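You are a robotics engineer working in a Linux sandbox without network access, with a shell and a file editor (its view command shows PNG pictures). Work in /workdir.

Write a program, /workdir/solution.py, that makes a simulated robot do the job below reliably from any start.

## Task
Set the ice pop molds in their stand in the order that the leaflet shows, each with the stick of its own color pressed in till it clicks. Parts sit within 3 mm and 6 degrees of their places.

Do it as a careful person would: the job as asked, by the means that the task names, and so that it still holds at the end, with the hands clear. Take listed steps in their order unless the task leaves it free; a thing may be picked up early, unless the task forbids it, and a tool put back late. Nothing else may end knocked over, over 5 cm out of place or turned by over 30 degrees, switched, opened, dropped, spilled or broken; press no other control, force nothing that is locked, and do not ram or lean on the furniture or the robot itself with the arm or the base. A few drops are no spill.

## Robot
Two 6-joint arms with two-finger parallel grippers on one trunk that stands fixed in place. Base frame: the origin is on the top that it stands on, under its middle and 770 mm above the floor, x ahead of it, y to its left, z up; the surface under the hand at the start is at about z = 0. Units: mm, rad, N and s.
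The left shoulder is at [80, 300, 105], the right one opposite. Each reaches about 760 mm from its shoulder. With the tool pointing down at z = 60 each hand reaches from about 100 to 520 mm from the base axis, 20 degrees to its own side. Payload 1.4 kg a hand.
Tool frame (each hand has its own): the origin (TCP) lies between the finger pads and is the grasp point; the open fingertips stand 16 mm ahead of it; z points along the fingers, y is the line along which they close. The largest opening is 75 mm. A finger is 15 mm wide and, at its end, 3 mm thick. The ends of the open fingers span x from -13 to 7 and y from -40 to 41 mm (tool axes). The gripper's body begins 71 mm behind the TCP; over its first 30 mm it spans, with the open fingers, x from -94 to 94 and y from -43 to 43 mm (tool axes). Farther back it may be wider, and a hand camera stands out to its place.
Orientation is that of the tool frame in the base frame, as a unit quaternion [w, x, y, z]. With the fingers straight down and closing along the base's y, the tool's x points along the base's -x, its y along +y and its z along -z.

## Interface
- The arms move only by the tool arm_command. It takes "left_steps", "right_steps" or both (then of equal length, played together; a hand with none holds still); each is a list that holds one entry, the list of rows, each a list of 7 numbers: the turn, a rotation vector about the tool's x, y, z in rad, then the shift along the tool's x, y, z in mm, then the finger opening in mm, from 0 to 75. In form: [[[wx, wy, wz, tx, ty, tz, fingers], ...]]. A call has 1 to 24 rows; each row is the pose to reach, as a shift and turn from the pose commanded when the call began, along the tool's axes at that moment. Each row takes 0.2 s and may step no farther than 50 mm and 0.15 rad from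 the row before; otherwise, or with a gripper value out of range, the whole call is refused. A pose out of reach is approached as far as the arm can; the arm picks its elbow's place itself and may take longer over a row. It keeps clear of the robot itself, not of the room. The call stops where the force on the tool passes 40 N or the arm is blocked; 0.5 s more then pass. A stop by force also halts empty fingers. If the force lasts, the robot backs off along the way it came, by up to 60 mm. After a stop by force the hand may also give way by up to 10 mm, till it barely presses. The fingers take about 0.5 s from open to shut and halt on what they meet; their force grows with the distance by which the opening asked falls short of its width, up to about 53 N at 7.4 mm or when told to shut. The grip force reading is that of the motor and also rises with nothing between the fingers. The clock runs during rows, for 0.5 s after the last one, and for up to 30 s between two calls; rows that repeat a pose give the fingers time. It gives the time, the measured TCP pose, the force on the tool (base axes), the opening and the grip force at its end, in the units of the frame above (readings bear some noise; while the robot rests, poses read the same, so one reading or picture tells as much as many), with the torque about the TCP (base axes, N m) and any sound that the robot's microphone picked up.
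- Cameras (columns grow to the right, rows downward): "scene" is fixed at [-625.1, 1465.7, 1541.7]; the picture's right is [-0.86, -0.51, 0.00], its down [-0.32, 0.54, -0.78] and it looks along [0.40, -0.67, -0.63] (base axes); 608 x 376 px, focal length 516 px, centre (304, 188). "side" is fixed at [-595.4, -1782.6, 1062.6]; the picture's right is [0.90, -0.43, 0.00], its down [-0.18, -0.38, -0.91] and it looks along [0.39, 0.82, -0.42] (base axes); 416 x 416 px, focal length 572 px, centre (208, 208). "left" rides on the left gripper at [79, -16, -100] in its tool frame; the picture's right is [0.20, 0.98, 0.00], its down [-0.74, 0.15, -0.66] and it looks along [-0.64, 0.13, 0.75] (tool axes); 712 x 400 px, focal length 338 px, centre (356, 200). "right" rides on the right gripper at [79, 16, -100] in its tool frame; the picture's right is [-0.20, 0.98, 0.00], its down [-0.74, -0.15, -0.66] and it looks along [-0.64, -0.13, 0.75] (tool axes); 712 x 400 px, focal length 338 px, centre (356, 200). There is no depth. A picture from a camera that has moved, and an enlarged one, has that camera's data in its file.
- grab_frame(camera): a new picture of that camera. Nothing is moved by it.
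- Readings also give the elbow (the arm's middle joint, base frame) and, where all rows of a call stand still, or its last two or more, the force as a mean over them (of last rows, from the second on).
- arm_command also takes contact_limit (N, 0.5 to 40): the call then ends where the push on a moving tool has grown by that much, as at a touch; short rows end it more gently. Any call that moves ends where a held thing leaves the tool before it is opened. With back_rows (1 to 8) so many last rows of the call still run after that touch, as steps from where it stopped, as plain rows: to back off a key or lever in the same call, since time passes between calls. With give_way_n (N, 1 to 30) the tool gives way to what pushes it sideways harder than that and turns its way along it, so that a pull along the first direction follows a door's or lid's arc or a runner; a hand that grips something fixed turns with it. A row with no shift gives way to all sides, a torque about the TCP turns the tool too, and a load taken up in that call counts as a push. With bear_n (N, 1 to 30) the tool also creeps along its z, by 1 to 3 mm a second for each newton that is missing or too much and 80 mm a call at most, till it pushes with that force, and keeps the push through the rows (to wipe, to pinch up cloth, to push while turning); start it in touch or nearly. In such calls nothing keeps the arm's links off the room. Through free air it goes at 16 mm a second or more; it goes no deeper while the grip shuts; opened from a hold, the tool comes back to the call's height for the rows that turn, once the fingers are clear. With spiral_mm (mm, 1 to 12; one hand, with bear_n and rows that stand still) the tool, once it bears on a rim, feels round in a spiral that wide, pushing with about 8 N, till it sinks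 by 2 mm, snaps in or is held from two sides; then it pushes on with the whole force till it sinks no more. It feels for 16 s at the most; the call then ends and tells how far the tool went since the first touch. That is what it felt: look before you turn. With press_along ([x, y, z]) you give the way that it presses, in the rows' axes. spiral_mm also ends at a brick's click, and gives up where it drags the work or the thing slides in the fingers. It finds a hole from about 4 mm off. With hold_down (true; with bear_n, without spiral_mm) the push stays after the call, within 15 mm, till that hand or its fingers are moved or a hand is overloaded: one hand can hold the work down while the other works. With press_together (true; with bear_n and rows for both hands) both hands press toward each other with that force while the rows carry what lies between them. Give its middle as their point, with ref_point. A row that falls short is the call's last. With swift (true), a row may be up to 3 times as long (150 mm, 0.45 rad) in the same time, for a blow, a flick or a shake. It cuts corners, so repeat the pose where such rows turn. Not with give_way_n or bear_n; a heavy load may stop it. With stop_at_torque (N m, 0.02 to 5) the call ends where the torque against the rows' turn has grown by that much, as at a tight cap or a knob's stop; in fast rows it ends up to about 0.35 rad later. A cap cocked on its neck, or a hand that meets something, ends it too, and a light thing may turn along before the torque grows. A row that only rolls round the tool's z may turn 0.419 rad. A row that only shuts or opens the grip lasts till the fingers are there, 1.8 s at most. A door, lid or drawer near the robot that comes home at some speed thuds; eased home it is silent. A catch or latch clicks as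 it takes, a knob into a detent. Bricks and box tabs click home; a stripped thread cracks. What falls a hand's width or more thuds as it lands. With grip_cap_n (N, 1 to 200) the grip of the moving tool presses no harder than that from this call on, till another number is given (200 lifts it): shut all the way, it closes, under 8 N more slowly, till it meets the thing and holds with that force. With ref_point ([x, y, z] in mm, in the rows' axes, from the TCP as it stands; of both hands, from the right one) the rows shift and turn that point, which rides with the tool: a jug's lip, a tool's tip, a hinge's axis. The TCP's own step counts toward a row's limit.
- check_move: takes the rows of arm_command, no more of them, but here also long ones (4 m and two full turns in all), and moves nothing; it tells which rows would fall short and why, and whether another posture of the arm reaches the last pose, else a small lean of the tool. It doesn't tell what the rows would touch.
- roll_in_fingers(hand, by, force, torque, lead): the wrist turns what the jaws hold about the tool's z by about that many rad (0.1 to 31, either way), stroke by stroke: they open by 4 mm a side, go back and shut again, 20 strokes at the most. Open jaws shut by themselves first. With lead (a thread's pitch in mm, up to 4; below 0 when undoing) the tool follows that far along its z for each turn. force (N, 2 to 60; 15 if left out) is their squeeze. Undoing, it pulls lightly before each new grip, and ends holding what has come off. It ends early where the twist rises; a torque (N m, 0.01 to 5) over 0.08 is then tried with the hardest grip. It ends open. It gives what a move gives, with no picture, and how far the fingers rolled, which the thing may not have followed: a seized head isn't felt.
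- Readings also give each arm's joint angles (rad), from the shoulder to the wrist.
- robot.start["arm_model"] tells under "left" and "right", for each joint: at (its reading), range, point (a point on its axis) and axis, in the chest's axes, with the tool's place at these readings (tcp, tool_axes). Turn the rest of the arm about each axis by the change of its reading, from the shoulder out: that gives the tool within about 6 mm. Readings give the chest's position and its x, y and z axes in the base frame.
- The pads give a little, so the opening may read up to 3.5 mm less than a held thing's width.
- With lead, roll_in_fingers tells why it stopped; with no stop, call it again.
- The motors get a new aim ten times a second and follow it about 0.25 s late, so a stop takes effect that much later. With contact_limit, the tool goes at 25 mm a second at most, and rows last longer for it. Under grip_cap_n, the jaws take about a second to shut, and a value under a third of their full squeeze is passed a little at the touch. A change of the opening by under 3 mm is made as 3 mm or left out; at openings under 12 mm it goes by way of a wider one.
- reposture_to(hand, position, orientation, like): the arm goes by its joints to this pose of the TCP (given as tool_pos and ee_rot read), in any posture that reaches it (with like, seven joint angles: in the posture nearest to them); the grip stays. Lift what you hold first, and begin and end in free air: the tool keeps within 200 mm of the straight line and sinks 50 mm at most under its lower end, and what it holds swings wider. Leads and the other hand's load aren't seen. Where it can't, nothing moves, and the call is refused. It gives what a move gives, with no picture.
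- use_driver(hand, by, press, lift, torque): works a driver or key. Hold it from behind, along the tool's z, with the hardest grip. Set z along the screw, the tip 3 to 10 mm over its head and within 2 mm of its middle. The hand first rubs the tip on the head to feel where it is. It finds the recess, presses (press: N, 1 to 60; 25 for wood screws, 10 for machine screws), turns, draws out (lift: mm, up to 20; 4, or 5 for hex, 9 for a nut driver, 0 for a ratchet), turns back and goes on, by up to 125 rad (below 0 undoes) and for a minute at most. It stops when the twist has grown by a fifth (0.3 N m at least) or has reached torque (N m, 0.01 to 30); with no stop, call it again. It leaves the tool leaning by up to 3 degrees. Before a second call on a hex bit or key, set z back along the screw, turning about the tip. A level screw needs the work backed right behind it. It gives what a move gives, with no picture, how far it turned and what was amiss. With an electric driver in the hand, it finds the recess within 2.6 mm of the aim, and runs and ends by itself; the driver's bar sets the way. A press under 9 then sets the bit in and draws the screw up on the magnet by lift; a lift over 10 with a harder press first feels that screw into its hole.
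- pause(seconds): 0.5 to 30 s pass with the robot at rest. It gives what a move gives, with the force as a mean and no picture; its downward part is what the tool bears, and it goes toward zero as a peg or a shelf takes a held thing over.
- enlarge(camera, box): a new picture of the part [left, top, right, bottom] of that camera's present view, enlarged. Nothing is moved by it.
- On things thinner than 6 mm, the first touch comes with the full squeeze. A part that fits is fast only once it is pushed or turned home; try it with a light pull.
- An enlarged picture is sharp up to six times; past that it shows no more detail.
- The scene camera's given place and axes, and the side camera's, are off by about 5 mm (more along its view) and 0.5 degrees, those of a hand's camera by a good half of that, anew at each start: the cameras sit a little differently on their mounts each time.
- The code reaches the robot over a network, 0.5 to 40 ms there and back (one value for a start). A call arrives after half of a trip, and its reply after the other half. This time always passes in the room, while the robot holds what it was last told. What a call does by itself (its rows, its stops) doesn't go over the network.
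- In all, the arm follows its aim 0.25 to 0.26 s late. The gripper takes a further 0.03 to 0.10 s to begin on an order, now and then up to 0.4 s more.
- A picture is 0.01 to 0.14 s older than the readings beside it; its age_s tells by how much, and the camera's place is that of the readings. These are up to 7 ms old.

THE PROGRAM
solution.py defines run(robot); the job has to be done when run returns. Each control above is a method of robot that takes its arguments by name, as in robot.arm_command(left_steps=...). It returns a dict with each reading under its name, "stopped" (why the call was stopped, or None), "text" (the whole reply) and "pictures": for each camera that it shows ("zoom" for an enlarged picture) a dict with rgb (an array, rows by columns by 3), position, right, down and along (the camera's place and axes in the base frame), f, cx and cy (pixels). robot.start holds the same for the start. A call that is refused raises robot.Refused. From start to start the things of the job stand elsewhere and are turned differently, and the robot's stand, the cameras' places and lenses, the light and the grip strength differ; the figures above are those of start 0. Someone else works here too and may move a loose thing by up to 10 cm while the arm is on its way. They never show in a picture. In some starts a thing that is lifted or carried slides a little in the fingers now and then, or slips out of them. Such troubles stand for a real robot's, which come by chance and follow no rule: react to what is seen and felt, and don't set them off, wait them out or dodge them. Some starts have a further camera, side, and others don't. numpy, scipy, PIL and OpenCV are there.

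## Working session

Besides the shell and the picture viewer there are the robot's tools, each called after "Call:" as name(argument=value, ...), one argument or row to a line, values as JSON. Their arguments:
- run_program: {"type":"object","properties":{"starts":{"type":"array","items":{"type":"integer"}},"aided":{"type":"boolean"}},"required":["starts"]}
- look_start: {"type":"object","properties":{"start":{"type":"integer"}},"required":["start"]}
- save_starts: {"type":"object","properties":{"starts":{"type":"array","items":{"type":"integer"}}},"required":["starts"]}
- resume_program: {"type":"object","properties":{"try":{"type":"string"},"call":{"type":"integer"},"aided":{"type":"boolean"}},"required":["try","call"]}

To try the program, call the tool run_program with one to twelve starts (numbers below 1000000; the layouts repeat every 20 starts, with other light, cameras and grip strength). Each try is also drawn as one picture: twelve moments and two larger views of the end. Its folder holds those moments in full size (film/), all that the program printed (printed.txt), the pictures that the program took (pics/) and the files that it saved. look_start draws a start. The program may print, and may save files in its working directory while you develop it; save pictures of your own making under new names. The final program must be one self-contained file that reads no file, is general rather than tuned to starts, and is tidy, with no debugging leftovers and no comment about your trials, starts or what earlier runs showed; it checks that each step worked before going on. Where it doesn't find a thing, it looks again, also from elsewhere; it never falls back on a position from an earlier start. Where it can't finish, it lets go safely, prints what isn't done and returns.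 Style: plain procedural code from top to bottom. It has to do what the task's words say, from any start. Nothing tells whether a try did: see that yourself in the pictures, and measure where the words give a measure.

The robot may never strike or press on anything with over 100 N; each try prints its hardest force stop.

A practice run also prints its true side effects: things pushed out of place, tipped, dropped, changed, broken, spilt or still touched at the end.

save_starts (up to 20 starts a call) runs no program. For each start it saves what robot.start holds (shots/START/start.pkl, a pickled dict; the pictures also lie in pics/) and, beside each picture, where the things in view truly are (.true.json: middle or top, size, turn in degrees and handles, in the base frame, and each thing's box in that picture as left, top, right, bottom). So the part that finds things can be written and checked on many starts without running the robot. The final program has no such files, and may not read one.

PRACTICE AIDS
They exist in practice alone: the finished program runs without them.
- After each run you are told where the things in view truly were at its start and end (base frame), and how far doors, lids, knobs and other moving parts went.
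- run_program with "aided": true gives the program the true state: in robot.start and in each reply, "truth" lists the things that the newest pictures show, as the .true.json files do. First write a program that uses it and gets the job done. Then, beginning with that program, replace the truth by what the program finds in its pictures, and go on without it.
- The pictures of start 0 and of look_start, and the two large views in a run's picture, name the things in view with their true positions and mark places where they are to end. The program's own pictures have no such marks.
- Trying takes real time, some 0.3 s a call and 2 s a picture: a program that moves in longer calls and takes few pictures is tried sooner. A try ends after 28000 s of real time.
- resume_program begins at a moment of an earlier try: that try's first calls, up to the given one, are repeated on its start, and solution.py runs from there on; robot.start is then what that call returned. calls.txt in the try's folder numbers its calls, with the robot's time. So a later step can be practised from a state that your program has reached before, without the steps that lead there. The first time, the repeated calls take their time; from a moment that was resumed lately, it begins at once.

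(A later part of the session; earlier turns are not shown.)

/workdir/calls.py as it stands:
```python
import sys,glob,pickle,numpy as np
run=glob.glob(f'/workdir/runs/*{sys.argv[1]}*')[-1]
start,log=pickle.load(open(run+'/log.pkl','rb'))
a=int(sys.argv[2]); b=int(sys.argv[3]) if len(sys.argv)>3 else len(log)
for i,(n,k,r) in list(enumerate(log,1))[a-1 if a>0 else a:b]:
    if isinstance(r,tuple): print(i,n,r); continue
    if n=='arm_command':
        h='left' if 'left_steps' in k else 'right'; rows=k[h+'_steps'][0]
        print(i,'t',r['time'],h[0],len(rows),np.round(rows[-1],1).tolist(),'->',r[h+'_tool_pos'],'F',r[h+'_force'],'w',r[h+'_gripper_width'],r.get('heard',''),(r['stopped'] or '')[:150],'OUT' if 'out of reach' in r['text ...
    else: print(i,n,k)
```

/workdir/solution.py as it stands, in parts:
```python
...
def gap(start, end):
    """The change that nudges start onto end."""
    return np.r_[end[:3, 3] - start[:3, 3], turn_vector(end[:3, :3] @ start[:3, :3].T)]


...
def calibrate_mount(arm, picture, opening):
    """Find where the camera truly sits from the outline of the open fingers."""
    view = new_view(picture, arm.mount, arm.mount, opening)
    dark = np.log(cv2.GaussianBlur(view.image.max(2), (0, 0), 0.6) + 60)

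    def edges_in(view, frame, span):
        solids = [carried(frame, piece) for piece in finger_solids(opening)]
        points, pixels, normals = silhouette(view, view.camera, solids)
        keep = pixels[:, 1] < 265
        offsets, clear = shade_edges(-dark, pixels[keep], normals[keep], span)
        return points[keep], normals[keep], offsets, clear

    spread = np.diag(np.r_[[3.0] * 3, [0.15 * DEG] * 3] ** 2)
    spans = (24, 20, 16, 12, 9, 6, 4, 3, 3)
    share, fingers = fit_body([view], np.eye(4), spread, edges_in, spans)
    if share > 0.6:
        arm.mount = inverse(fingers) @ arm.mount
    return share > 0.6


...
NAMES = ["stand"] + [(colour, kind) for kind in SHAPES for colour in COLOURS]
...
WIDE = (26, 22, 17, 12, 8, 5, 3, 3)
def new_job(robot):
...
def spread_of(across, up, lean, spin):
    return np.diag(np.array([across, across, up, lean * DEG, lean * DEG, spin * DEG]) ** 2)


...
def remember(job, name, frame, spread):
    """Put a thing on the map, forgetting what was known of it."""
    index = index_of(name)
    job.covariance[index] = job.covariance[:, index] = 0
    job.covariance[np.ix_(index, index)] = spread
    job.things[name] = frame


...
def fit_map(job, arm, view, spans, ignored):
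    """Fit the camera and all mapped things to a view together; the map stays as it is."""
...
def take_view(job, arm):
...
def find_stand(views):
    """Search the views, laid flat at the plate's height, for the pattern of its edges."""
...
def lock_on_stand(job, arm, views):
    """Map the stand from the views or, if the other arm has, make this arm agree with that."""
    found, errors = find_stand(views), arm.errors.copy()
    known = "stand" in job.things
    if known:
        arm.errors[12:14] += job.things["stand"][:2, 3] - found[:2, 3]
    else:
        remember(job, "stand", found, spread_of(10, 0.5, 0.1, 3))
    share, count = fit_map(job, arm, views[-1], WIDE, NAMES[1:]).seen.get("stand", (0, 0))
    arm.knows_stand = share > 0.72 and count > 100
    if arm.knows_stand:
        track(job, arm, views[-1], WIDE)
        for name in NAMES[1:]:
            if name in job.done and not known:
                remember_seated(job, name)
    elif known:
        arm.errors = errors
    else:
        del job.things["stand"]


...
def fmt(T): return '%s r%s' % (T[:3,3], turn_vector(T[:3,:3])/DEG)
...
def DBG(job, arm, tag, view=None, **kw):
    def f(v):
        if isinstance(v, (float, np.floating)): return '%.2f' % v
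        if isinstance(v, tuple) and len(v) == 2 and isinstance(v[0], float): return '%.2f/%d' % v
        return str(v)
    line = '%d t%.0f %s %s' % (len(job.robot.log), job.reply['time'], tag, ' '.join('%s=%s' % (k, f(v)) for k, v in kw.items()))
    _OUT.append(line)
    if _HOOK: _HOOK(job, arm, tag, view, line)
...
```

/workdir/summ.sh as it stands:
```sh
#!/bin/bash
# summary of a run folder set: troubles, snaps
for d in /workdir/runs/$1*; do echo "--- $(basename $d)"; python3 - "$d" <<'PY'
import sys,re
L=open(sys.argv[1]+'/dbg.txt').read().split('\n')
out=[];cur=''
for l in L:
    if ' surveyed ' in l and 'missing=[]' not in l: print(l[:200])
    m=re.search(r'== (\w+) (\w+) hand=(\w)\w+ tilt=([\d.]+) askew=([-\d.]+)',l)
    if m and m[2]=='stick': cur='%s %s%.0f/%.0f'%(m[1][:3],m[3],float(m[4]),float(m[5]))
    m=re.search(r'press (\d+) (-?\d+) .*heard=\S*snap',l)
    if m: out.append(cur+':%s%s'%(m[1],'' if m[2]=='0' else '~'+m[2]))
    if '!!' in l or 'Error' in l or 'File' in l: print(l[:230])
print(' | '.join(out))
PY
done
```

```bash
cd /workdir && cut -c1-200 runs/036_start63/dbg.txt | head -70; ./summ.sh 036_start6[45]
```

```text
12 t13 survey n=1 stand=0.97/318
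12 t13 survey n=6 stand=0.92/87
12 t13 survey n=7 stand=0.70/60
12 t13 survey n=9 stand=0.82/184
12 t13 survey n=9 stand=0.77/92
14 t18 survey n=10 stand=0.85/552
62 t84 surveyed missing=[('red', 'stick'), ('orange', 'stick'), ('green', 'stick'), ('teal', 'stick'), ('blue', 'stick'), ('purple', 'stick'), ('pink', 'stick')] readings=4 kinds=1
66 t86 search truth=None
69 t88 search truth=None
72 t90 search truth=None
75 t93 search truth=None
78 t96 search truth=None
81 t98 search truth=None
84 t102 search truth=None
87 t104 search truth=None
90 t110 search truth=None
93 t113 search truth=None
96 t117 search truth=None
100 t120 search truth=None
103 t122 search truth=None
107 t126 search truth=None
110 t128 search truth=None
113 t130 search truth=None
116 t132 close spot=[270.  378.1  50. ]
119 t136 close spot=[270.  378.1  50. ]
122 t139 close spot=[270.  378.1  50. ]
122 t139 free share=0.23 overlap=0.69 views=3 pose=[235.5 366.4 100.7] r[ 24.5  -3.1 -26.7] mid=[243.3 386.9  52.5] lean=24.45 truth=None
122 t139 rival share=0.21 overlap=0.58 lean=81.61
125 t144 search truth=None
128 t147 search truth=None
131 t150 search truth=None
135 t156 close spot=[ 441.  -349.9   50. ]
138 t160 close spot=[ 441.  -349.9   50. ]
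141 t163 close spot=[ 441.  -349.9   50. ]
141 t163 free share=0.42 overlap=0.40 views=2 pose=[ 373.3 -261.   101.5] r[-27.8  50.4 148.2] mid=[ 383.9 -294.6   62. ] lean=41.72 truth=None
141 t163 rival share=0.07 overlap=0.18 lean=87.35
141 t163 rival share=0.40 overlap=0.32 lean=0.90
144 t167 close spot=[ 363.5 -210.4   50. ]
147 t172 close spot=[ 363.5 -210.4   50. ]
150 t175 close spot=[ 363.5 -210.4   50. ]
150 t175 free share=0.76 overlap=0.71 views=2 pose=[ 376.6 -284.2  118.4] r[-1.4  2.5 -2.2] mid=[ 374.3 -285.4   65.5] lean=2.82 truth=None
150 t175 rival share=0.09 overlap=0.42 lean=57.95
150 t175 rival share=0.79 overlap=0.71 lean=1.27
154 t179 search truth=None
157 t181 search truth=None
160 t183 search truth=None
163 t186 search truth=None
167 t192 close spot=[ 251.2 -347.    50. ]
170 t196 close spot=[ 251.2 -347.    50. ]
173 t199 close spot=[ 251.2 -347.    50. ]
178 t206 survey n=16 stand=0.96/314
178 t206 survey n=16 stand=0.87/93
180 t210 survey n=15 stand=0.81/537
183 t214 close spot=[239.9 377.4  62. ]
186 t219 close spot=[239.9 377.4  62. ]
189 t222 close spot=[239.9 377.4  62. ]
189 t222 free share=0.65 overlap=0.84 views=3 pose=[238.6 377.4  91.6] r[ 0.7 -2.7  4.8] mid=[240.7 377.9  47.6] lean=2.73 truth=None
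189 t222 rival share=0.64 overlap=0.84 lean=0.23
189 t222 rival share=0.62 overlap=0.82 lean=0.34
193 t228 close spot=[ 372.2 -210.2   84. ]
196 t232 close spot=[ 372.2 -210.2   84. ]
199 t235 close spot=[ 372.2 -210.2   84. ]
199 t235 free share=0.93 overlap=0.91 views=3 pose=[ 372.3 -210.2  119.1] r[ 0.2 -0.3 -0.1] mid=[ 372.6 -210.    66.1] lean=0.39 truth=None
199 t235 rival share=0.31 overlap=0.73 lean=55.06
199 t235 rival share=0.93 overlap=0.91 lean=0.16
204 t244 survey n=17 stand=0.94/313
204 t244 survey n=17 stand=0.85/92
206 t248 survey n=16 stand=0.83/533
210 t254 close spot=[ 372.6 -210.1   84. ]
213 t258 close spot=[ 372.6 -210.1   84. ]
--- 036_start64
red r35/15:28 | ora r32/0:22 | yel r25/0:22 | tea r32/15:22 | blu r25/15:22 | pur r25/0:22 | pin r20/0:16
--- 036_start65
red r35/15:16 | ora r30/0:22 | yel r22/0:16 | gre r20/0:22~2 | tea r30/15:22 | pur r22/0:16 | pin r20/0:22
```

```bash
cd /workdir && cut -c1-200 runs/036_start63/dbg.txt | grep -v 'search\|close\|rival' | tail -50; python3 calls.py 036_start63 10 66 | cut -c1-220; cat rep.py
```

```text
374 t500 survey n=17 stand=0.93/318
374 t500 survey n=17 stand=0.89/95
376 t504 survey n=16 stand=0.82/530
386 t517 free share=0.91 overlap=0.91 views=3 pose=[ 371.3 -210.   118.9] r[ -0.7  -0.3 179.7] mid=[ 371.7 -209.8   65.9] lean=0.50 truth=None
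391 t526 survey n=17 stand=0.94/313
391 t526 survey n=17 stand=0.91/90
393 t530 survey n=16 stand=0.83/533
403 t543 free share=0.91 overlap=0.91 views=3 pose=[ 371.4 -209.9  118.9] r[ 0.1 -0.3  0.2] mid=[ 371.7 -209.9   65.9] lean=0.30 truth=None
408 t552 survey n=17 stand=0.92/316
408 t552 survey n=17 stand=0.89/91
410 t555 survey n=16 stand=0.82/532
420 t569 free share=0.91 overlap=0.91 views=3 pose=[ 371.1 -210.   119. ] r[ 0.5 -0.4  0.4] mid=[ 371.5 -209.5   66. ] lean=0.70 truth=None
425 t578 survey n=17 stand=0.95/321
425 t578 survey n=17 stand=0.86/90
427 t581 survey n=16 stand=0.81/533
437 t594 free share=0.89 overlap=0.91 views=3 pose=[ 371.1 -209.9  118.8] r[   0.6    0.2 -179.9] mid=[ 371.5 -209.7   65.8] lean=0.44 truth=None
440 t601 inspect support=0.76 low={('yellow', 'stick'): (np.float64(0.0), 50)}
443 t607 inspect support=0.16 low={'stand': (np.float64(0.11136890951276102), 431)}
448 t615 survey n=17 stand=0.95/318
448 t615 survey n=17 stand=0.88/97
450 t619 survey n=16 stand=0.81/531
460 t632 free share=0.91 overlap=0.91 views=3 pose=[ 370.9 -209.7  118.7] r[ 0.6 -0.7  0.3] mid=[ 371.5 -209.1   65.7] lean=0.96 truth=None
465 t641 survey n=17 stand=0.94/316
465 t641 survey n=17 stand=0.89/94
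467 t645 survey n=16 stand=0.83/530
477 t658 free share=0.95 overlap=0.91 views=3 pose=[ 371.2 -209.6  118.9] r[ 0.2 -0.5  0.7] mid=[ 371.7 -209.4   65.9] lean=0.55 truth=None
482 t667 survey n=17 stand=0.93/316
482 t667 survey n=17 stand=0.85/93
484 t671 survey n=16 stand=0.81/535
494 t684 free share=0.91 overlap=0.92 views=3 pose=[ 371.1 -209.6  118.9] r[   1.2    0.4 -179.7] mid=[ 371.8 -209.4   65.9] lean=0.81 truth=None
499 t693 survey n=17 stand=0.94/314
499 t693 survey n=17 stand=0.87/89
501 t696 survey n=16 stand=0.82/522
511 t710 free share=0.93 overlap=0.91 views=3 pose=[ 371.5 -209.7  118.7] r[ 0.5 -0.4  0.8] mid=[ 371.9 -209.2   65.8] lean=0.64 truth=None
516 t719 survey n=17 stand=0.92/317
516 t719 survey n=17 stand=0.87/94
518 t722 survey n=16 stand=0.80/532
528 t735 free share=0.93 overlap=0.91 views=3 pose=[ 371.3 -209.5  118.8] r[ -1.2  -0.5 180. ] mid=[ 372.  -209.2   65.8] lean=0.84 truth=None
533 t744 survey n=17 stand=0.95/316
533 t744 survey n=17 stand=0.87/91
535 t748 survey n=16 stand=0.82/520
545 t761 free share=0.93 overlap=0.91 views=3 pose=[ 371.1 -209.6  119. ] r[   1.1    0.7 -179.7] mid=[ 371.7 -209.2   66. ] lean=0.81 truth=None
550 t770 survey n=17 stand=0.94/320
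550 t770 survey n=17 stand=0.87/93
552 t774 survey n=16 stand=0.81/526
562 t787 free share=0.94 overlap=0.91 views=3 pose=[ 371.2 -209.5  118.9] r[   0.9    0.4 -179.6] mid=[ 371.8 -209.2   65.9] lean=0.65 truth=None
567 t796 survey n=17 stand=0.92/314
567 t796 survey n=17 stand=0.85/92
569 t799 survey n=16 stand=0.82/533
579 t812 free share=0.93 overlap=0.91 views=3 pose=[ 371.3 -209.5  118.8] r[ 0.1 -0.6  0.2] mid=[ 371.8 -209.4   65.8] lean=0.57 truth=None
10 grab_frame {'camera': 'left'}
11 t 13.4 l 9 [0.0, 0.0, 0.1, -137.6, -128.2, 39.8, 75.0] -> [266.6, 141.6, 200.7] F [-0.7, 0.7, -0.8] w 75.0   
12 grab_frame {'camera': 'left'}
13 t 18.5 l 10 [-0.2, 0.1, -0.8, -61.3, -30.1, 31.7, 75.0] -> [276.5, 67.1, 192.6] F [0.0, 1.5, -0.3] w 75.0   
14 grab_frame {'camera': 'left'}
15 t 21.8 l 11 [-0.1, -0.0, -0.3, 41.7, 246.6, -16.0, 75.0] -> [292.1, 317.0, 192.1] F [0.1, -0.5, -0.3] w 75.0   
16 t 23.4 r 5 [0.0, 0.2, 0.0, 73.2, -0.3, -33.4, 75.0] -> [302.1, -300.0, 193.2] F [1.3, -0.2, 1.0] w 75.0   
17 grab_frame {'camera': 'right'}
18 t 25.0 r 5 [-0.0, 0.1, -0.0, 84.2, -0.4, -20.6, 75.0] -> [215.2, -300.1, 192.2] F [1.5, -1.0, -0.2] w 75.0   
19 grab_frame {'camera': 'right'}
20 t 26.8 r 6 [-0.0, -0.1, -0.2, -53.8, -79.9, 13.4, 75.0] -> [267.7, -379.8, 189.2] F [0.7, 0.5, 1.0] w 75.0   
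21 grab_frame {'camera': 'right'}
22 t 29.5 r 10 [-0.3, -0.1, -0.7, -28.6, 45.1, 12.6, 75.0] -> [292.0, -331.0, 186.2] F [-0.4, 0.3, -0.4] w 75.0   
23 grab_frame {'camera': 'right'}
24 t 32.0 r 9 [-0.0, 0.0, -0.1, -139.4, 127.6, 39.8, 75.0] -> [268.2, -140.5, 201.3] F [-1.1, -0.6, -0.7] w 75.0   
25 grab_frame {'camera': 'right'}
26 t 35.3 r 10 [0.3, -0.0, 0.7, -64.7, 38.3, 29.9, 75.0] -> [271.9, -59.3, 196.8] F [0.5, -0.5, 0.4] w 75.0   
27 grab_frame {'camera': 'right'}
28 t 39.3 r 13 [-0.4, 0.0, -1.0, 70.0, -114.9, -24.5, 75.0] -> [231.4, -188.2, 196.2] F [-0.4, 1.4, 0.9] w 75.0   
29 grab_frame {'camera': 'right'}
30 t 42.1 r 8 [-0.0, -0.1, -0.1, -150.4, 23.5, 49.2, 75.0] -> [246.9, -31.6, 200.5] F [-0.8, -2.1, -1.5] w 75.0   
31 grab_frame {'camera': 'right'}
32 t 48.2 r 24 [0.8, -0.2, 2.3, 174.0, -4.2, -81.7, 75.0] -> [219.6, -219.1, 189.9] F [-0.4, -0.9, -0.3] w 75.0   
33 t 48.9 r 1 [-0.0, 0.0, -0.0, 0.0, 0.0, 0.0, 75.0] -> [219.6, -219.0, 189.8] F [0.5, 0.4, 0.5] w 75.0   
34 grab_frame {'camera': 'right'}
35 t 51.4 r 9 [0.2, -0.0, -0.1, -178.2, 18.1, 55.1, 75.0] -> [327.8, -370.4, 189.6] F [2.1, 1.0, 3.2] w 75.0   
36 grab_frame {'camera': 'right'}
37 t 55.1 r 15 [-0.3, -0.0, -0.9, 108.5, 131.6, -42.9, 75.0] -> [370.9, -204.1, 197.3] F [-1.7, -2.1, -1.0] w 75.0   
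38 grab_frame {'camera': 'right'}
39 t 57.1 r 7 [0.0, 0.1, 0.0, 66.6, -95.8, -23.6, 75.0] -> [304.3, -297.4, 195.0] F [1.5, 1.6, 1.3] w 75.0   
40 grab_frame {'camera': 'right'}
41 t 59.0 r 6 [-0.0, 0.1, -0.0, 86.8, -2.8, -19.3, 75.0] -> [215.5, -300.3, 190.7] F [0.8, 0.1, 0.6] w 75.0   
42 grab_frame {'camera': 'right'}
43 t 60.9 r 6 [-0.0, -0.1, -0.2, -53.6, -80.0, 11.2, 75.0] -> [266.4, -378.3, 190.5] F [-1.0, 0.8, -1.3] w 75.0   
44 grab_frame {'camera': 'right'}
45 t 63.5 r 10 [-0.3, -0.1, -0.7, -29.1, 43.5, 14.1, 75.0] -> [291.6, -333.5, 185.5] F [0.0, 0.2, -0.1] w 75.0   
46 grab_frame {'camera': 'right'}
47 t 66.0 r 9 [-0.0, 0.0, -0.1, -141.9, 128.4, 40.6, 75.0] -> [268.8, -136.5, 202.1] F [-1.7, 0.2, -0.6] w 75.0   
48 grab_frame {'camera': 'right'}
49 t 69.3 r 10 [0.3, -0.0, 0.7, -61.1, 36.7, 29.0, 75.0] -> [273.0, -61.5, 196.1] F [-0.1, -1.0, 1.0] w 75.0   
50 grab_frame {'camera': 'right'}
51 t 71.3 r 3 [0.0, 0.0, -0.0, 1.9, 2.4, -1.0, 75.0] -> [269.8, -59.6, 196.1] F [-0.2, -1.4, -0.4] w 75.0   
52 grab_frame {'camera': 'right'}
53 t 74.6 r 10 [-0.3, 0.0, -0.7, 17.2, -77.4, -11.8, 75.0] -> [269.9, -137.9, 202.3] F [1.1, 0.4, 1.5] w 75.0   
54 grab_frame {'camera': 'right'}
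55 t 77.6 r 9 [0.0, -0.0, 0.1, 152.4, -113.9, -37.3, 75.0] -> [290.0, -332.0, 184.3] F [-0.9, 1.7, 0.9] w 75.0   
56 grab_frame {'camera': 'right'}
57 t 80.4 r 10 [0.3, 0.1, 0.7, 44.5, -12.0, -24.8, 75.0] -> [268.0, -378.7, 190.7] F [1.3, -0.7, 1.1] w 75.0   
58 grab_frame {'camera': 'right'}
59 t 82.2 r 6 [0.0, 0.1, 0.2, 35.6, 87.0, -10.7, 75.0] -> [218.1, -300.3, 190.2] F [-0.2, -1.8, -2.0] w 75.0   
60 grab_frame {'camera': 'right'}
61 t 83.8 r 5 [0.0, -0.0, -0.0, -81.5, 0.4, 13.1, 75.0] -> [298.6, -301.0, 194.9] F [0.7, 0.9, 1.2] w 75.0   
62 grab_frame {'camera': 'right'}
63 t 85.1 r 3 [-0.0, -0.1, -0.0, 7.5, -19.1, -2.6, 75.0] -> [293.7, -320.4, 197.4] F [1.1, 0.9, -0.6] w 75.0   
64 check_move {'left_steps': [[[-0.0010159632586543479, 0.09122924396383111, 0.00015070942204826007, -9.480374101340146, -19.124521215268317, 2.4034542868420914, 75.0]]]}
65 t 86.2 l 3 [-0.0, 0.1, 0.0, -9.5, -19.1, 2.4, 75.0] -> [301.1, 297.2, 192.8] F [-1.8, 0.8, -0.9] w 75.0   
66 grab_frame {'camera': 'left'}
# replay a recorded run offline:  rep.py RUN [pattern ...] -> draws the views whose debug line matches
import sys,glob,pickle,cv2,re,importlib.util,os,numpy as np
run=sys.argv[1]; run=glob.glob(f'/workdir/runs/*{run}*')[-1]
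pat=sys.argv[2] if len(sys.argv)>2 else None
src=os.environ.get('SRC',run+'/solution.py')
spec=importlib.util.spec_from_file_location('sol',src); S=importlib.util.module_from_spec(spec); spec.loader.exec_module(S)
start,log=pickle.load(open(run+'/log.pkl','rb'))
files={c:sorted((f for f in glob.glob(f'{run}/pics/*_{c}.png') if '/000_' not in f),key=lambda f:int(os.path.basename(f).split('_')[0])) for c in ('left','right','scene','side','zoom')}
class End(BaseException): pass
class Replay:
    class Refused(Exception): pass
    def __init__(s): s.start=start; s.i=0; s.n={c:0 for c in files}
    def __getattr__(s,name):
        def call(**kw):
            if s.i>=len(log): raise End()
            n,k,r=log[s.i]; s.i+=1
            if n!=name: print('DIVERGED at',s.i,n,name); raise End()
            if isinstance(r,tuple): raise s.Refused(r[1])
            r=dict(r)
            if r.get('pictures'):
                r['pictures']={c:dict(p) for c,p in r['pictures'].items()}
                for c,p in r['pictures'].items():
                    p['rgb']=cv2.imread(files[c][s.n[c]])[...,::-1].copy(); s.n[c]+=1
            return r
        return call
ims=[]
def draw(job,arm,view,line):
    im=np.ascontiguousarray(view.image.astype(np.uint8)[...,::-1])
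    def dots(pix,ok,col):
        for p,o in zip(pix,ok): cv2.circle(im,tuple(np.round(np.clip(p,-1e4,1e4)*8).astype(int).tolist()),6,col if o else (0,0,255),-1,cv2.LINE_AA,3)
    for n,(pts,nor,off,clear) in S.measure_things(job,view,view.camera,dict(job.things),3).items():
        dots(S.project(view,view.camera,pts),clear&(np.abs(off)<1.6),(0,255,0) if n=='stand' else (255,255,255))
    if arm is not None and arm.held is not None and hasattr(view,'fingers'):
        for h in S.part_hulls(view,view.mount,arm.held.name,arm.held.pose,True): cv2.polylines(im,[np.round(h).astype(np.int32)],True,(255,255,0),1)
    im=np.ascontiguousarray(im[::-1,::-1]); cv2.rectangle(im,(0,0),(712,18),(0,0,0),-1); cv2.putText(im,line[:90],(2,13),0,0.45,(255,255,255),1)
    return im
def hook(job,arm,tag,view,line):
    if os.environ.get('V'): print(line)
    if pat and view is not None and re.search(pat,line): ims.append(draw(job,arm,view,line))
    if (os.environ.get('STOP') and len(job.robot.log)>=int(os.environ['STOP'])) or os.environ.get('TAG')==tag:
        G['job']=job;G['arm']=arm;G['view']=view; raise End()
G={}
S._HOOK=hook; S.Rec.save=lambda s:None
os.chdir('/tmp')
try: S.run(Replay())
except End: pass
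if ims:
    ims=ims[-int(os.environ.get('N',6)):]; cols=2 if len(ims)<=6 else 3
    while len(ims)%cols: ims.append(np.zeros_like(ims[0]))
    cv2.imwrite('/workdir/v/a.png',np.vstack([np.hstack(ims[k:k+cols]) for k in range(0,len(ims),cols)]))
if os.environ.get('POST'): exec(open(os.environ['POST']).read())
```

```bash
cd /workdir && export OMP_NUM_THREADS=1 OPENBLAS_NUM_THREADS=1 && cat > /tmp/patch63.py <<'E'
s=open('/workdir/runs/036_start63/solution.py').read()
s=s.replace('''    arm.knows_stand = share > 0.72 and count > 100
''','''    arm.knows_stand = share > 0.72 and count > 100
    _f = fit_map(job, arm, views[-1], WIDE, NAMES[1:]); _v = SimpleNamespace(**vars(views[-1])); _v.camera = _f.camera
    DBG(job, arm, 'lock', view=_v, hand=arm.hand, found=fmt(found), share=share, count=count, mount=gap(arm.stated_mount, arm.mount) * [1,1,1,57,57,57], ch=_f.change[arm.index] * np.r_[[57]*12,1,1,1,57,57,57,1,1,1,57,57,57])
''')
s=s.replace('''    if share > 0.6:
        arm.mount''','''    print('mount', share)
    if share > 0.6:
        arm.mount''')
open('/tmp/s63.py','w').write(s)
E
python3 /tmp/patch63.py; SRC=/tmp/s63.py V=1 STOP=60 python3 rep.py 036_start63 'lock hand=right' | cut -c1-330
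```

```text
mount 0.9930555555555556
mount 1.0
12 t13 lock hand=left found=[316.  10.  95.] r[ 0.  0. -2.] share=0.97 count=318 mount=[ 0.3  1.4 -3.2  0.1  0.1 -0. ] ch=[  0.2  -0.2  -0.2  -2.    1.6  -2.7   0.   -0.   -0.   -0.    0.    0.  -11.9  -1.1  -1.7   0.1  -0.8  -0.1   0.   -0.    0.   -0.1  -0.    0.1]
12 t13 survey n=1 stand=0.97/318
12 t13 survey n=6 stand=0.92/87
12 t13 survey n=7 stand=0.70/60
12 t13 survey n=9 stand=0.82/184
12 t13 survey n=9 stand=0.77/92
14 t18 survey n=10 stand=0.85/552
25 t32 lock hand=right found=[ 420. -236.   95.] r[ 0.  0. -4.] share=0.26 count=258 mount=[ 2.1 -0.6 -2.3  0.  -0.  -0. ] ch=[-0.   0.2  0.1  0.1 -0.3  1.4  0.   0.   0.   0.  -0.  -0.  11.3  2.8  0.4 -0.1  0.4 -0.  -0.  -0.   0.  -0.   0.   0. ]
27 t35 lock hand=right found=[260. -22.  95.] r[0. 0. 0.] share=0.54 count=290 mount=[ 2.1 -0.6 -2.3  0.  -0.  -0. ] ch=[ -0.   -0.6  -0.3  -2.7   0.   -1.3   0.   -0.   -0.   -0.   -0.   -0.  -16.   -9.4  -4.    0.3  -0.7  -0.    0.   -0.    0.   -0.1  -0.1  -0. ]
29 t39 lock hand=right found=[ 370. -120.   95.] r[ 0.  0. 86.] share=0.28 count=267 mount=[ 2.1 -0.6 -2.3  0.  -0.  -0. ] ch=[ -0.3  -0.6  -0.3  -0.3  -0.9  -0.4   0.   -0.   -0.1  -0.   -0.   -0.  -18.9 -12.7   1.9   0.4  -0.7  -0.1   0.    0.   -0.    0.   -0.1  -0. ]
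31 t42 lock hand=right found=[312. -32.  95.] r[ 0.  0. -6.] share=0.58 count=236 mount=[ 2.1 -0.6 -2.3  0.  -0.  -0. ] ch=[ -0.1  -0.7  -0.4  -1.    0.4  -1.2   0.   -0.   -0.1  -0.    0.   -0.  -21.4  -9.5   2.4   0.3  -1.   -0.    0.    0.   -0.    0.   -0.1  -0. ]
48 t66 lock hand=right found=[258. -30.  95.] r[ 0.  0. -2.] share=0.27 count=277 mount=[ 2.1 -0.6 -2.3  0.  -0.  -0. ] ch=[-0.2 -0.3 -0.3  0.3  1.2  0.   0.  -0.  -0.   0.   0.   0.  -3.8 -4.1  5.6  0.1 -0.6 -0.1  0.  -0.  -0.   0.  -0.   0. ]
50 t69 lock hand=right found=[258. -30.  95.] r[ 0.  0. -2.] share=0.50 count=293 mount=[ 2.1 -0.6 -2.3  0.  -0.  -0. ] ch=[ -0.1  -0.8  -0.2  -2.6   0.2  -1.6   0.   -0.   -0.   -0.   -0.    0.  -18.4 -13.6  -5.4   0.4  -0.8  -0.1   0.   -0.    0.   -0.1  -0.1  -0. ]
52 t71 lock hand=right found=[304. -22.  95.] r[0. 0. 4.] share=0.23 count=447 mount=[ 2.1 -0.6 -2.3  0.  -0.  -0. ] ch=[-0.2  0.2  0.   2.7 -1.9  2.2  0.   0.   0.   0.   0.   0.  15.4  3.2  7.3  0.   0.8 -0.1 -0.   0.  -0.   0.   0.1  0. ]
54 t75 lock hand=right found=[312. -94.  95.] r[0. 0. 0.] share=0.47 count=346 mount=[ 2.1 -0.6 -2.3  0.  -0.  -0. ] ch=[ -0.3  -0.8  -0.2  -3.4  -1.4  -2.1   0.   -0.   -0.   -0.   -0.   -0.  -19.  -16.9  -8.6   0.6  -0.6  -0.2   0.   -0.    0.   -0.   -0.2  -0. ]
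62 t84 surveyed missing=[('red', 'stick'), ('orange', 'stick'), ('green', 'stick'), ('teal', 'stick'), ('blue', 'stick'), ('purple', 'stick'), ('pink', 'stick')] readings=4 kinds=1
```

View /workdir/v/a.png

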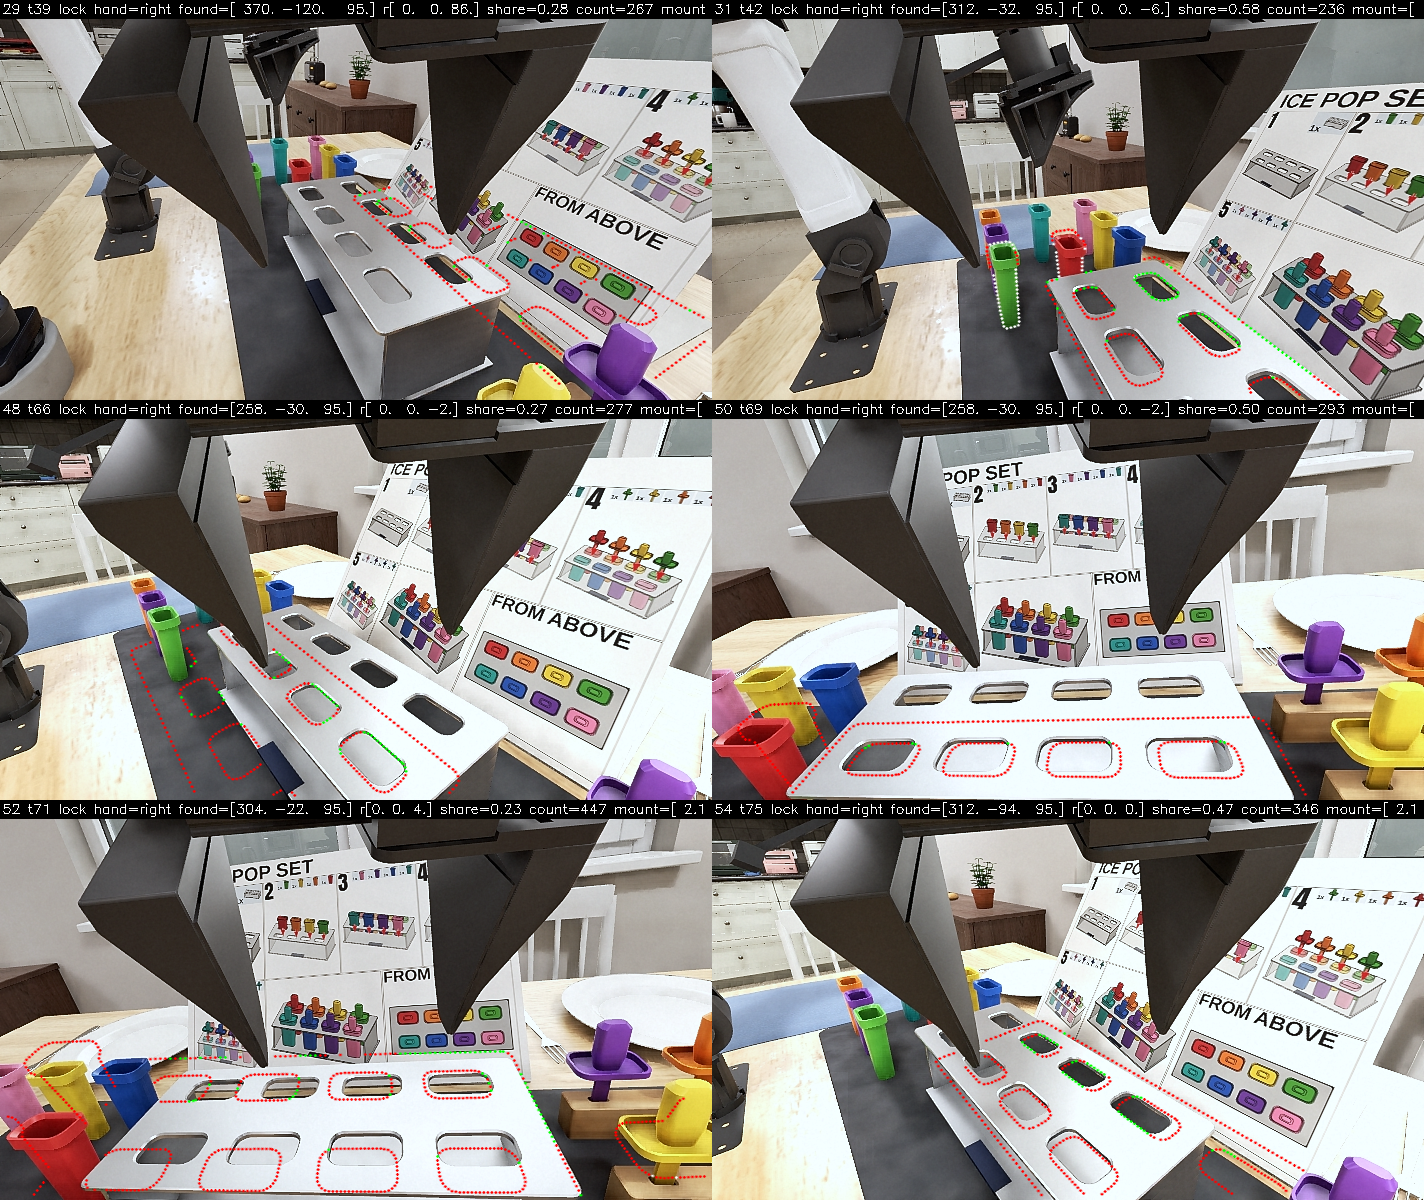

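```bash
cd /workdir && export OMP_NUM_THREADS=1 OPENBLAS_NUM_THREADS=1 && ls runs | tr '\n' ' ' && cat > t40.py <<'E'
# harvest the first survey views of both arms from all runs -> sv.pkl
import glob,pickle,cv2,os,numpy as np
out={}
for run in sorted(glob.glob('/workdir/runs/0*')):
    if not os.path.exists(run+'/log.pkl'): continue
    try: start,log=pickle.load(open(run+'/log.pkl','rb'))
    except Exception: continue
    if start['time']>0.5: continue
    key=run.split('start')[-1]
    files={c:sorted((f for f in glob.glob(f'{run}/pics/*_{c}.png') if '/000_' not in f),key=lambda f:int(os.path.basename(f).split('_')[0])) for c in ('left','right','scene','side','zoom')}
    n={c:0 for c in files}; items={'left':[],'right':[]}; reply=start
    for name,kw,r in log[:70]:
        if isinstance(r,tuple): continue
        if name=='arm_command': reply=r
        for c,p in (r.get('pictures') or {}).items():
            if n[c]>=len(files[c]): break
            f=files[c][n[c]]; n[c]+=1
            if name=='grab_frame' and c in items and len(items[c])<6: items[c].append((f,p,{k:v for k,v in reply.items() if k not in('pictures','truth')}))
    if all(len(v)==6 for v in items.values()):
        y=[abs(i[2]['left_tool_pos'][1]) for i in items['left']]+[abs(i[2]['right_tool_pos'][1]) for i in items['right']]
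        if np.abs(np.array(y)-np.array([300,300,380,330,140,60]*2)).max()<25: out[key]=(run,items)
print(len(out),sorted(out,key=int))
pickle.dump(out,open('sv.pkl','wb'))
E
python3 t40.py
```

```text
002_start1 003_start0 004_start1 005_start3 006_start1 006_start6 007_start1 008_start1 008_start4 009_start1 010_start1 010_start2 010_start3 011_start2 012_start2 013_start2 014_start2 015_start2 016_start2 017_start2 018_start2 019_start2 020_start2 021_start2 022_start2 023_start2 024_start2 025_start2 026_start0 026_start1 026_start3 026_start4 027_start4 028_start4 028_start5 028_start6 028_start7 028_start8 028_start9 029_start8 030_start8 031_start8 032_start10 032_start11 032_start12 033_start20 033_start21 033_start22 033_start23 033_start33 033_start34 033_start35 033_start36 034_start40 034_start41 034_start42 034_start43 034_start53 034_start54 035_start10 035_start11 035_start12 035_start13 036_start63 036_start64 036_start65 19 ['4', '5', '6', '7', '8', '9', '10', '11', '12', '13', '40', '41', '42', '43', '53', '54', '63', '64', '65']
```

```bash
cd /workdir && export OMP_NUM_THREADS=1 OPENBLAS_NUM_THREADS=1 && cat > svlib.py <<'E'
import pickle,cv2,numpy as np,importlib.util,os,time
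from types import SimpleNamespace as NS
spec=importlib.util.spec_from_file_location('sol',os.environ.get('SRC','/workdir/solution.py')); S=importlib.util.module_from_spec(spec); spec.loader.exec_module(S)
D=pickle.load(open('/workdir/sv.pkl','rb'))
class Fake:
    log=[]
    def grab_frame(s,camera): return s.next
def load(key):
    run,items=D[key]; start,_=pickle.load(open(run+'/log.pkl','rb'))
    r=Fake(); r.start=start; job=S.new_job(r); views={}
    for h,arm in job.arms.items():
        S.calibrate_mount(arm,start['pictures'][h],75.0); views[h]=[]
        for f,p,reply in items[h]:
            p=dict(p,rgb=cv2.imread(f)[...,::-1].copy()); r.next={'pictures':{h:p}}; job.reply=reply
            views[h].append(S.take_view(job,arm))
    return job,views
E
cat > t41.py <<'E'
from svlib import *
import sys
for key in sorted(D,key=int)[int(sys.argv[1])::2]:
    job,views=load(key); line=key
    for h,arm in job.arms.items():
        for k in (4,5):
            res=[]
            for vs in (views[h][:k+1],[views[h][k]]):
                f=S.find_stand(vs); S.remember(job,'stand',f,S.spread_of(10,.5,.1,3))
                sh,c=S.fit_map(job,arm,views[h][k],S.WIDE,S.NAMES[1:]).seen.get('stand',(0,0))
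                res.append('%4.0f%4.0f %.2f'%(f[0,3]-325,f[1,3]-10,sh))
            line+=' |%s%d '%(h[0],k)+' ;'.join(res)
    print(line,flush=True)
E
(python3 t41.py 0 > /tmp/a0 & python3 t41.py 1 > /tmp/a1; wait); cat /tmp/a0 /tmp/a1
```

```text
4 |l4   -1 -14 0.97 ;  -1 -14 0.97 |l5   -3 -12 0.89 ;  -5 -12 0.89 |r4   21 -16 0.23 ;  -5 -18 0.94 |r5    3 -14 0.84 ;   3 -14 0.84
6 |l4    1 -10 0.92 ;   1 -12 0.92 |l5    1 -12 0.87 ;   1 -14 0.87 |r4  -15 -10 0.92 ; -19 -22 0.94 |r5  -19 -22 0.88 ; -19 -24 0.88
8 |l4   -5   0 0.94 ;  -3   0 0.94 |l5   -3   0 0.91 ;  -1  -2 0.91 |r4    7  26 0.94 ;   5  26 0.94 |r5    5  24 0.86 ;   5  22 0.86
10 |l4   -7   8 0.88 ; -19  18 0.88 |l5   -7  12 0.85 ;  -9  16 0.85 |r4   -5 -12 0.20 ;  17  10 0.93 |r5   15  10 0.85 ;  19  14 0.85
12 |l4   -5   8 0.86 ;  -5   6 0.86 |l5   -3   4 0.85 ;  -1   2 0.85 |r4   -5  -2 0.94 ;  -3  -2 0.94 |r5   -5   0 0.80 ;  -5   0 0.80
40 |l4   -5  -4 0.90 ;  -5  -2 0.90 |l5   -3  -4 0.87 ;  -3  -4 0.87 |r4  -33 -30 0.27 ;  37-100 0.19 |r5  -35 -32 0.21 ; -13 -38 0.80
42 |l4   -5  10 0.88 ;  -1   4 0.88 |l5    3   2 0.88 ;   7   2 0.88 |r4   -9 -14 0.85 ;  -3 -82 0.51 |r5   -9 -14 0.81 ;  -5 -16 0.81
53 |l4    5 -16 0.92 ;   5 -16 0.92 |l5    7 -16 0.88 ;   7 -14 0.88 |r4   85-194 0.21 ;  17  22 0.91 |r5   17  22 0.81 ;  15  22 0.80
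63 |l4   -9   0 0.97 ; -17  12 0.97 |l5   -9  12 0.85 ;  -7  12 0.85 |r4   95-246 0.22 ;  31-102 0.31 |r5  -65 -32 0.54 ; -21 -32 0.33
65 |l4   -9  -6 0.97 ;  -7  -6 0.97 |l5   -7  -4 0.90 ;  -5   0 0.91 |r4   13  -4 0.78 ;  13   0 0.79 |r5    9   0 0.88 ;   9   6 0.88
5 |l4   -7  -4 0.97 ;  -5  -4 0.97 |l5   -7  -4 0.91 ;  -5   0 0.91 |r4    9   0 0.92 ;   9   4 0.93 |r5   11   4 0.86 ;  11   8 0.86
7 |l4   -5  12 0.97 ;  -7  18 0.97 |l5   -5  14 0.86 ;  -9  14 0.86 |r4   -5  10 0.97 ;  -5   8 0.97 |r5   -5   8 0.91 ;  -7   6 0.91
9 |l4    1  -4 0.88 ;   3  -6 0.89 |l5    3  -6 0.88 ;   3  -6 0.88 |r4   63-212 0.17 ;  -5 -14 0.86 |r5   -1 -10 0.86 ;  -1 -10 0.86
11 |l4   -7   6 0.91 ;  -1   2 0.91 |l5   -1   2 0.94 ;   1   2 0.94 |r4  -13   0 0.92 ; -15  -8 0.91 |r5  -13  -8 0.89 ; -13  -8 0.89
13 |l4    5 -18 0.97 ;   5 -18 0.97 |l5    7 -16 0.86 ;   7 -16 0.86 |r4   85-194 0.20 ;  25  24 0.95 |r5   19  22 0.75 ;  17  22 0.88
41 |l4    3 -12 0.98 ;   3 -22 0.98 |l5    3 -18 0.88 ;   3 -20 0.88 |r4    7 -10 0.95 ;   5  -6 0.95 |r5    7  -2 0.86 ;   7   0 0.86
43 |l4  -57 -20 0.27 ; -19  14 0.95 |l5  -11  14 0.80 ; -13  10 0.80 |r4 -101 -20 0.18 ;  29-122 0.16 |r5   37 -90 0.29 ; -21 -32 0.66
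54 |l4   -5  -6 0.98 ;  -9   4 0.99 |l5   -9   2 0.90 ;  -9   2 0.90 |r4  -13  -2 0.24 ; -15 -92 0.63 |r5  -15 -24 0.82 ; -23 -26 0.82
64 |l4   -1 -12 0.98 ;  -1 -14 0.98 |l5   -1 -12 0.92 ;  -5 -12 0.92 |r4   21 -16 0.21 ;  51 -98 0.36 |r5    1 -14 0.91 ;   1 -14 0.91
```

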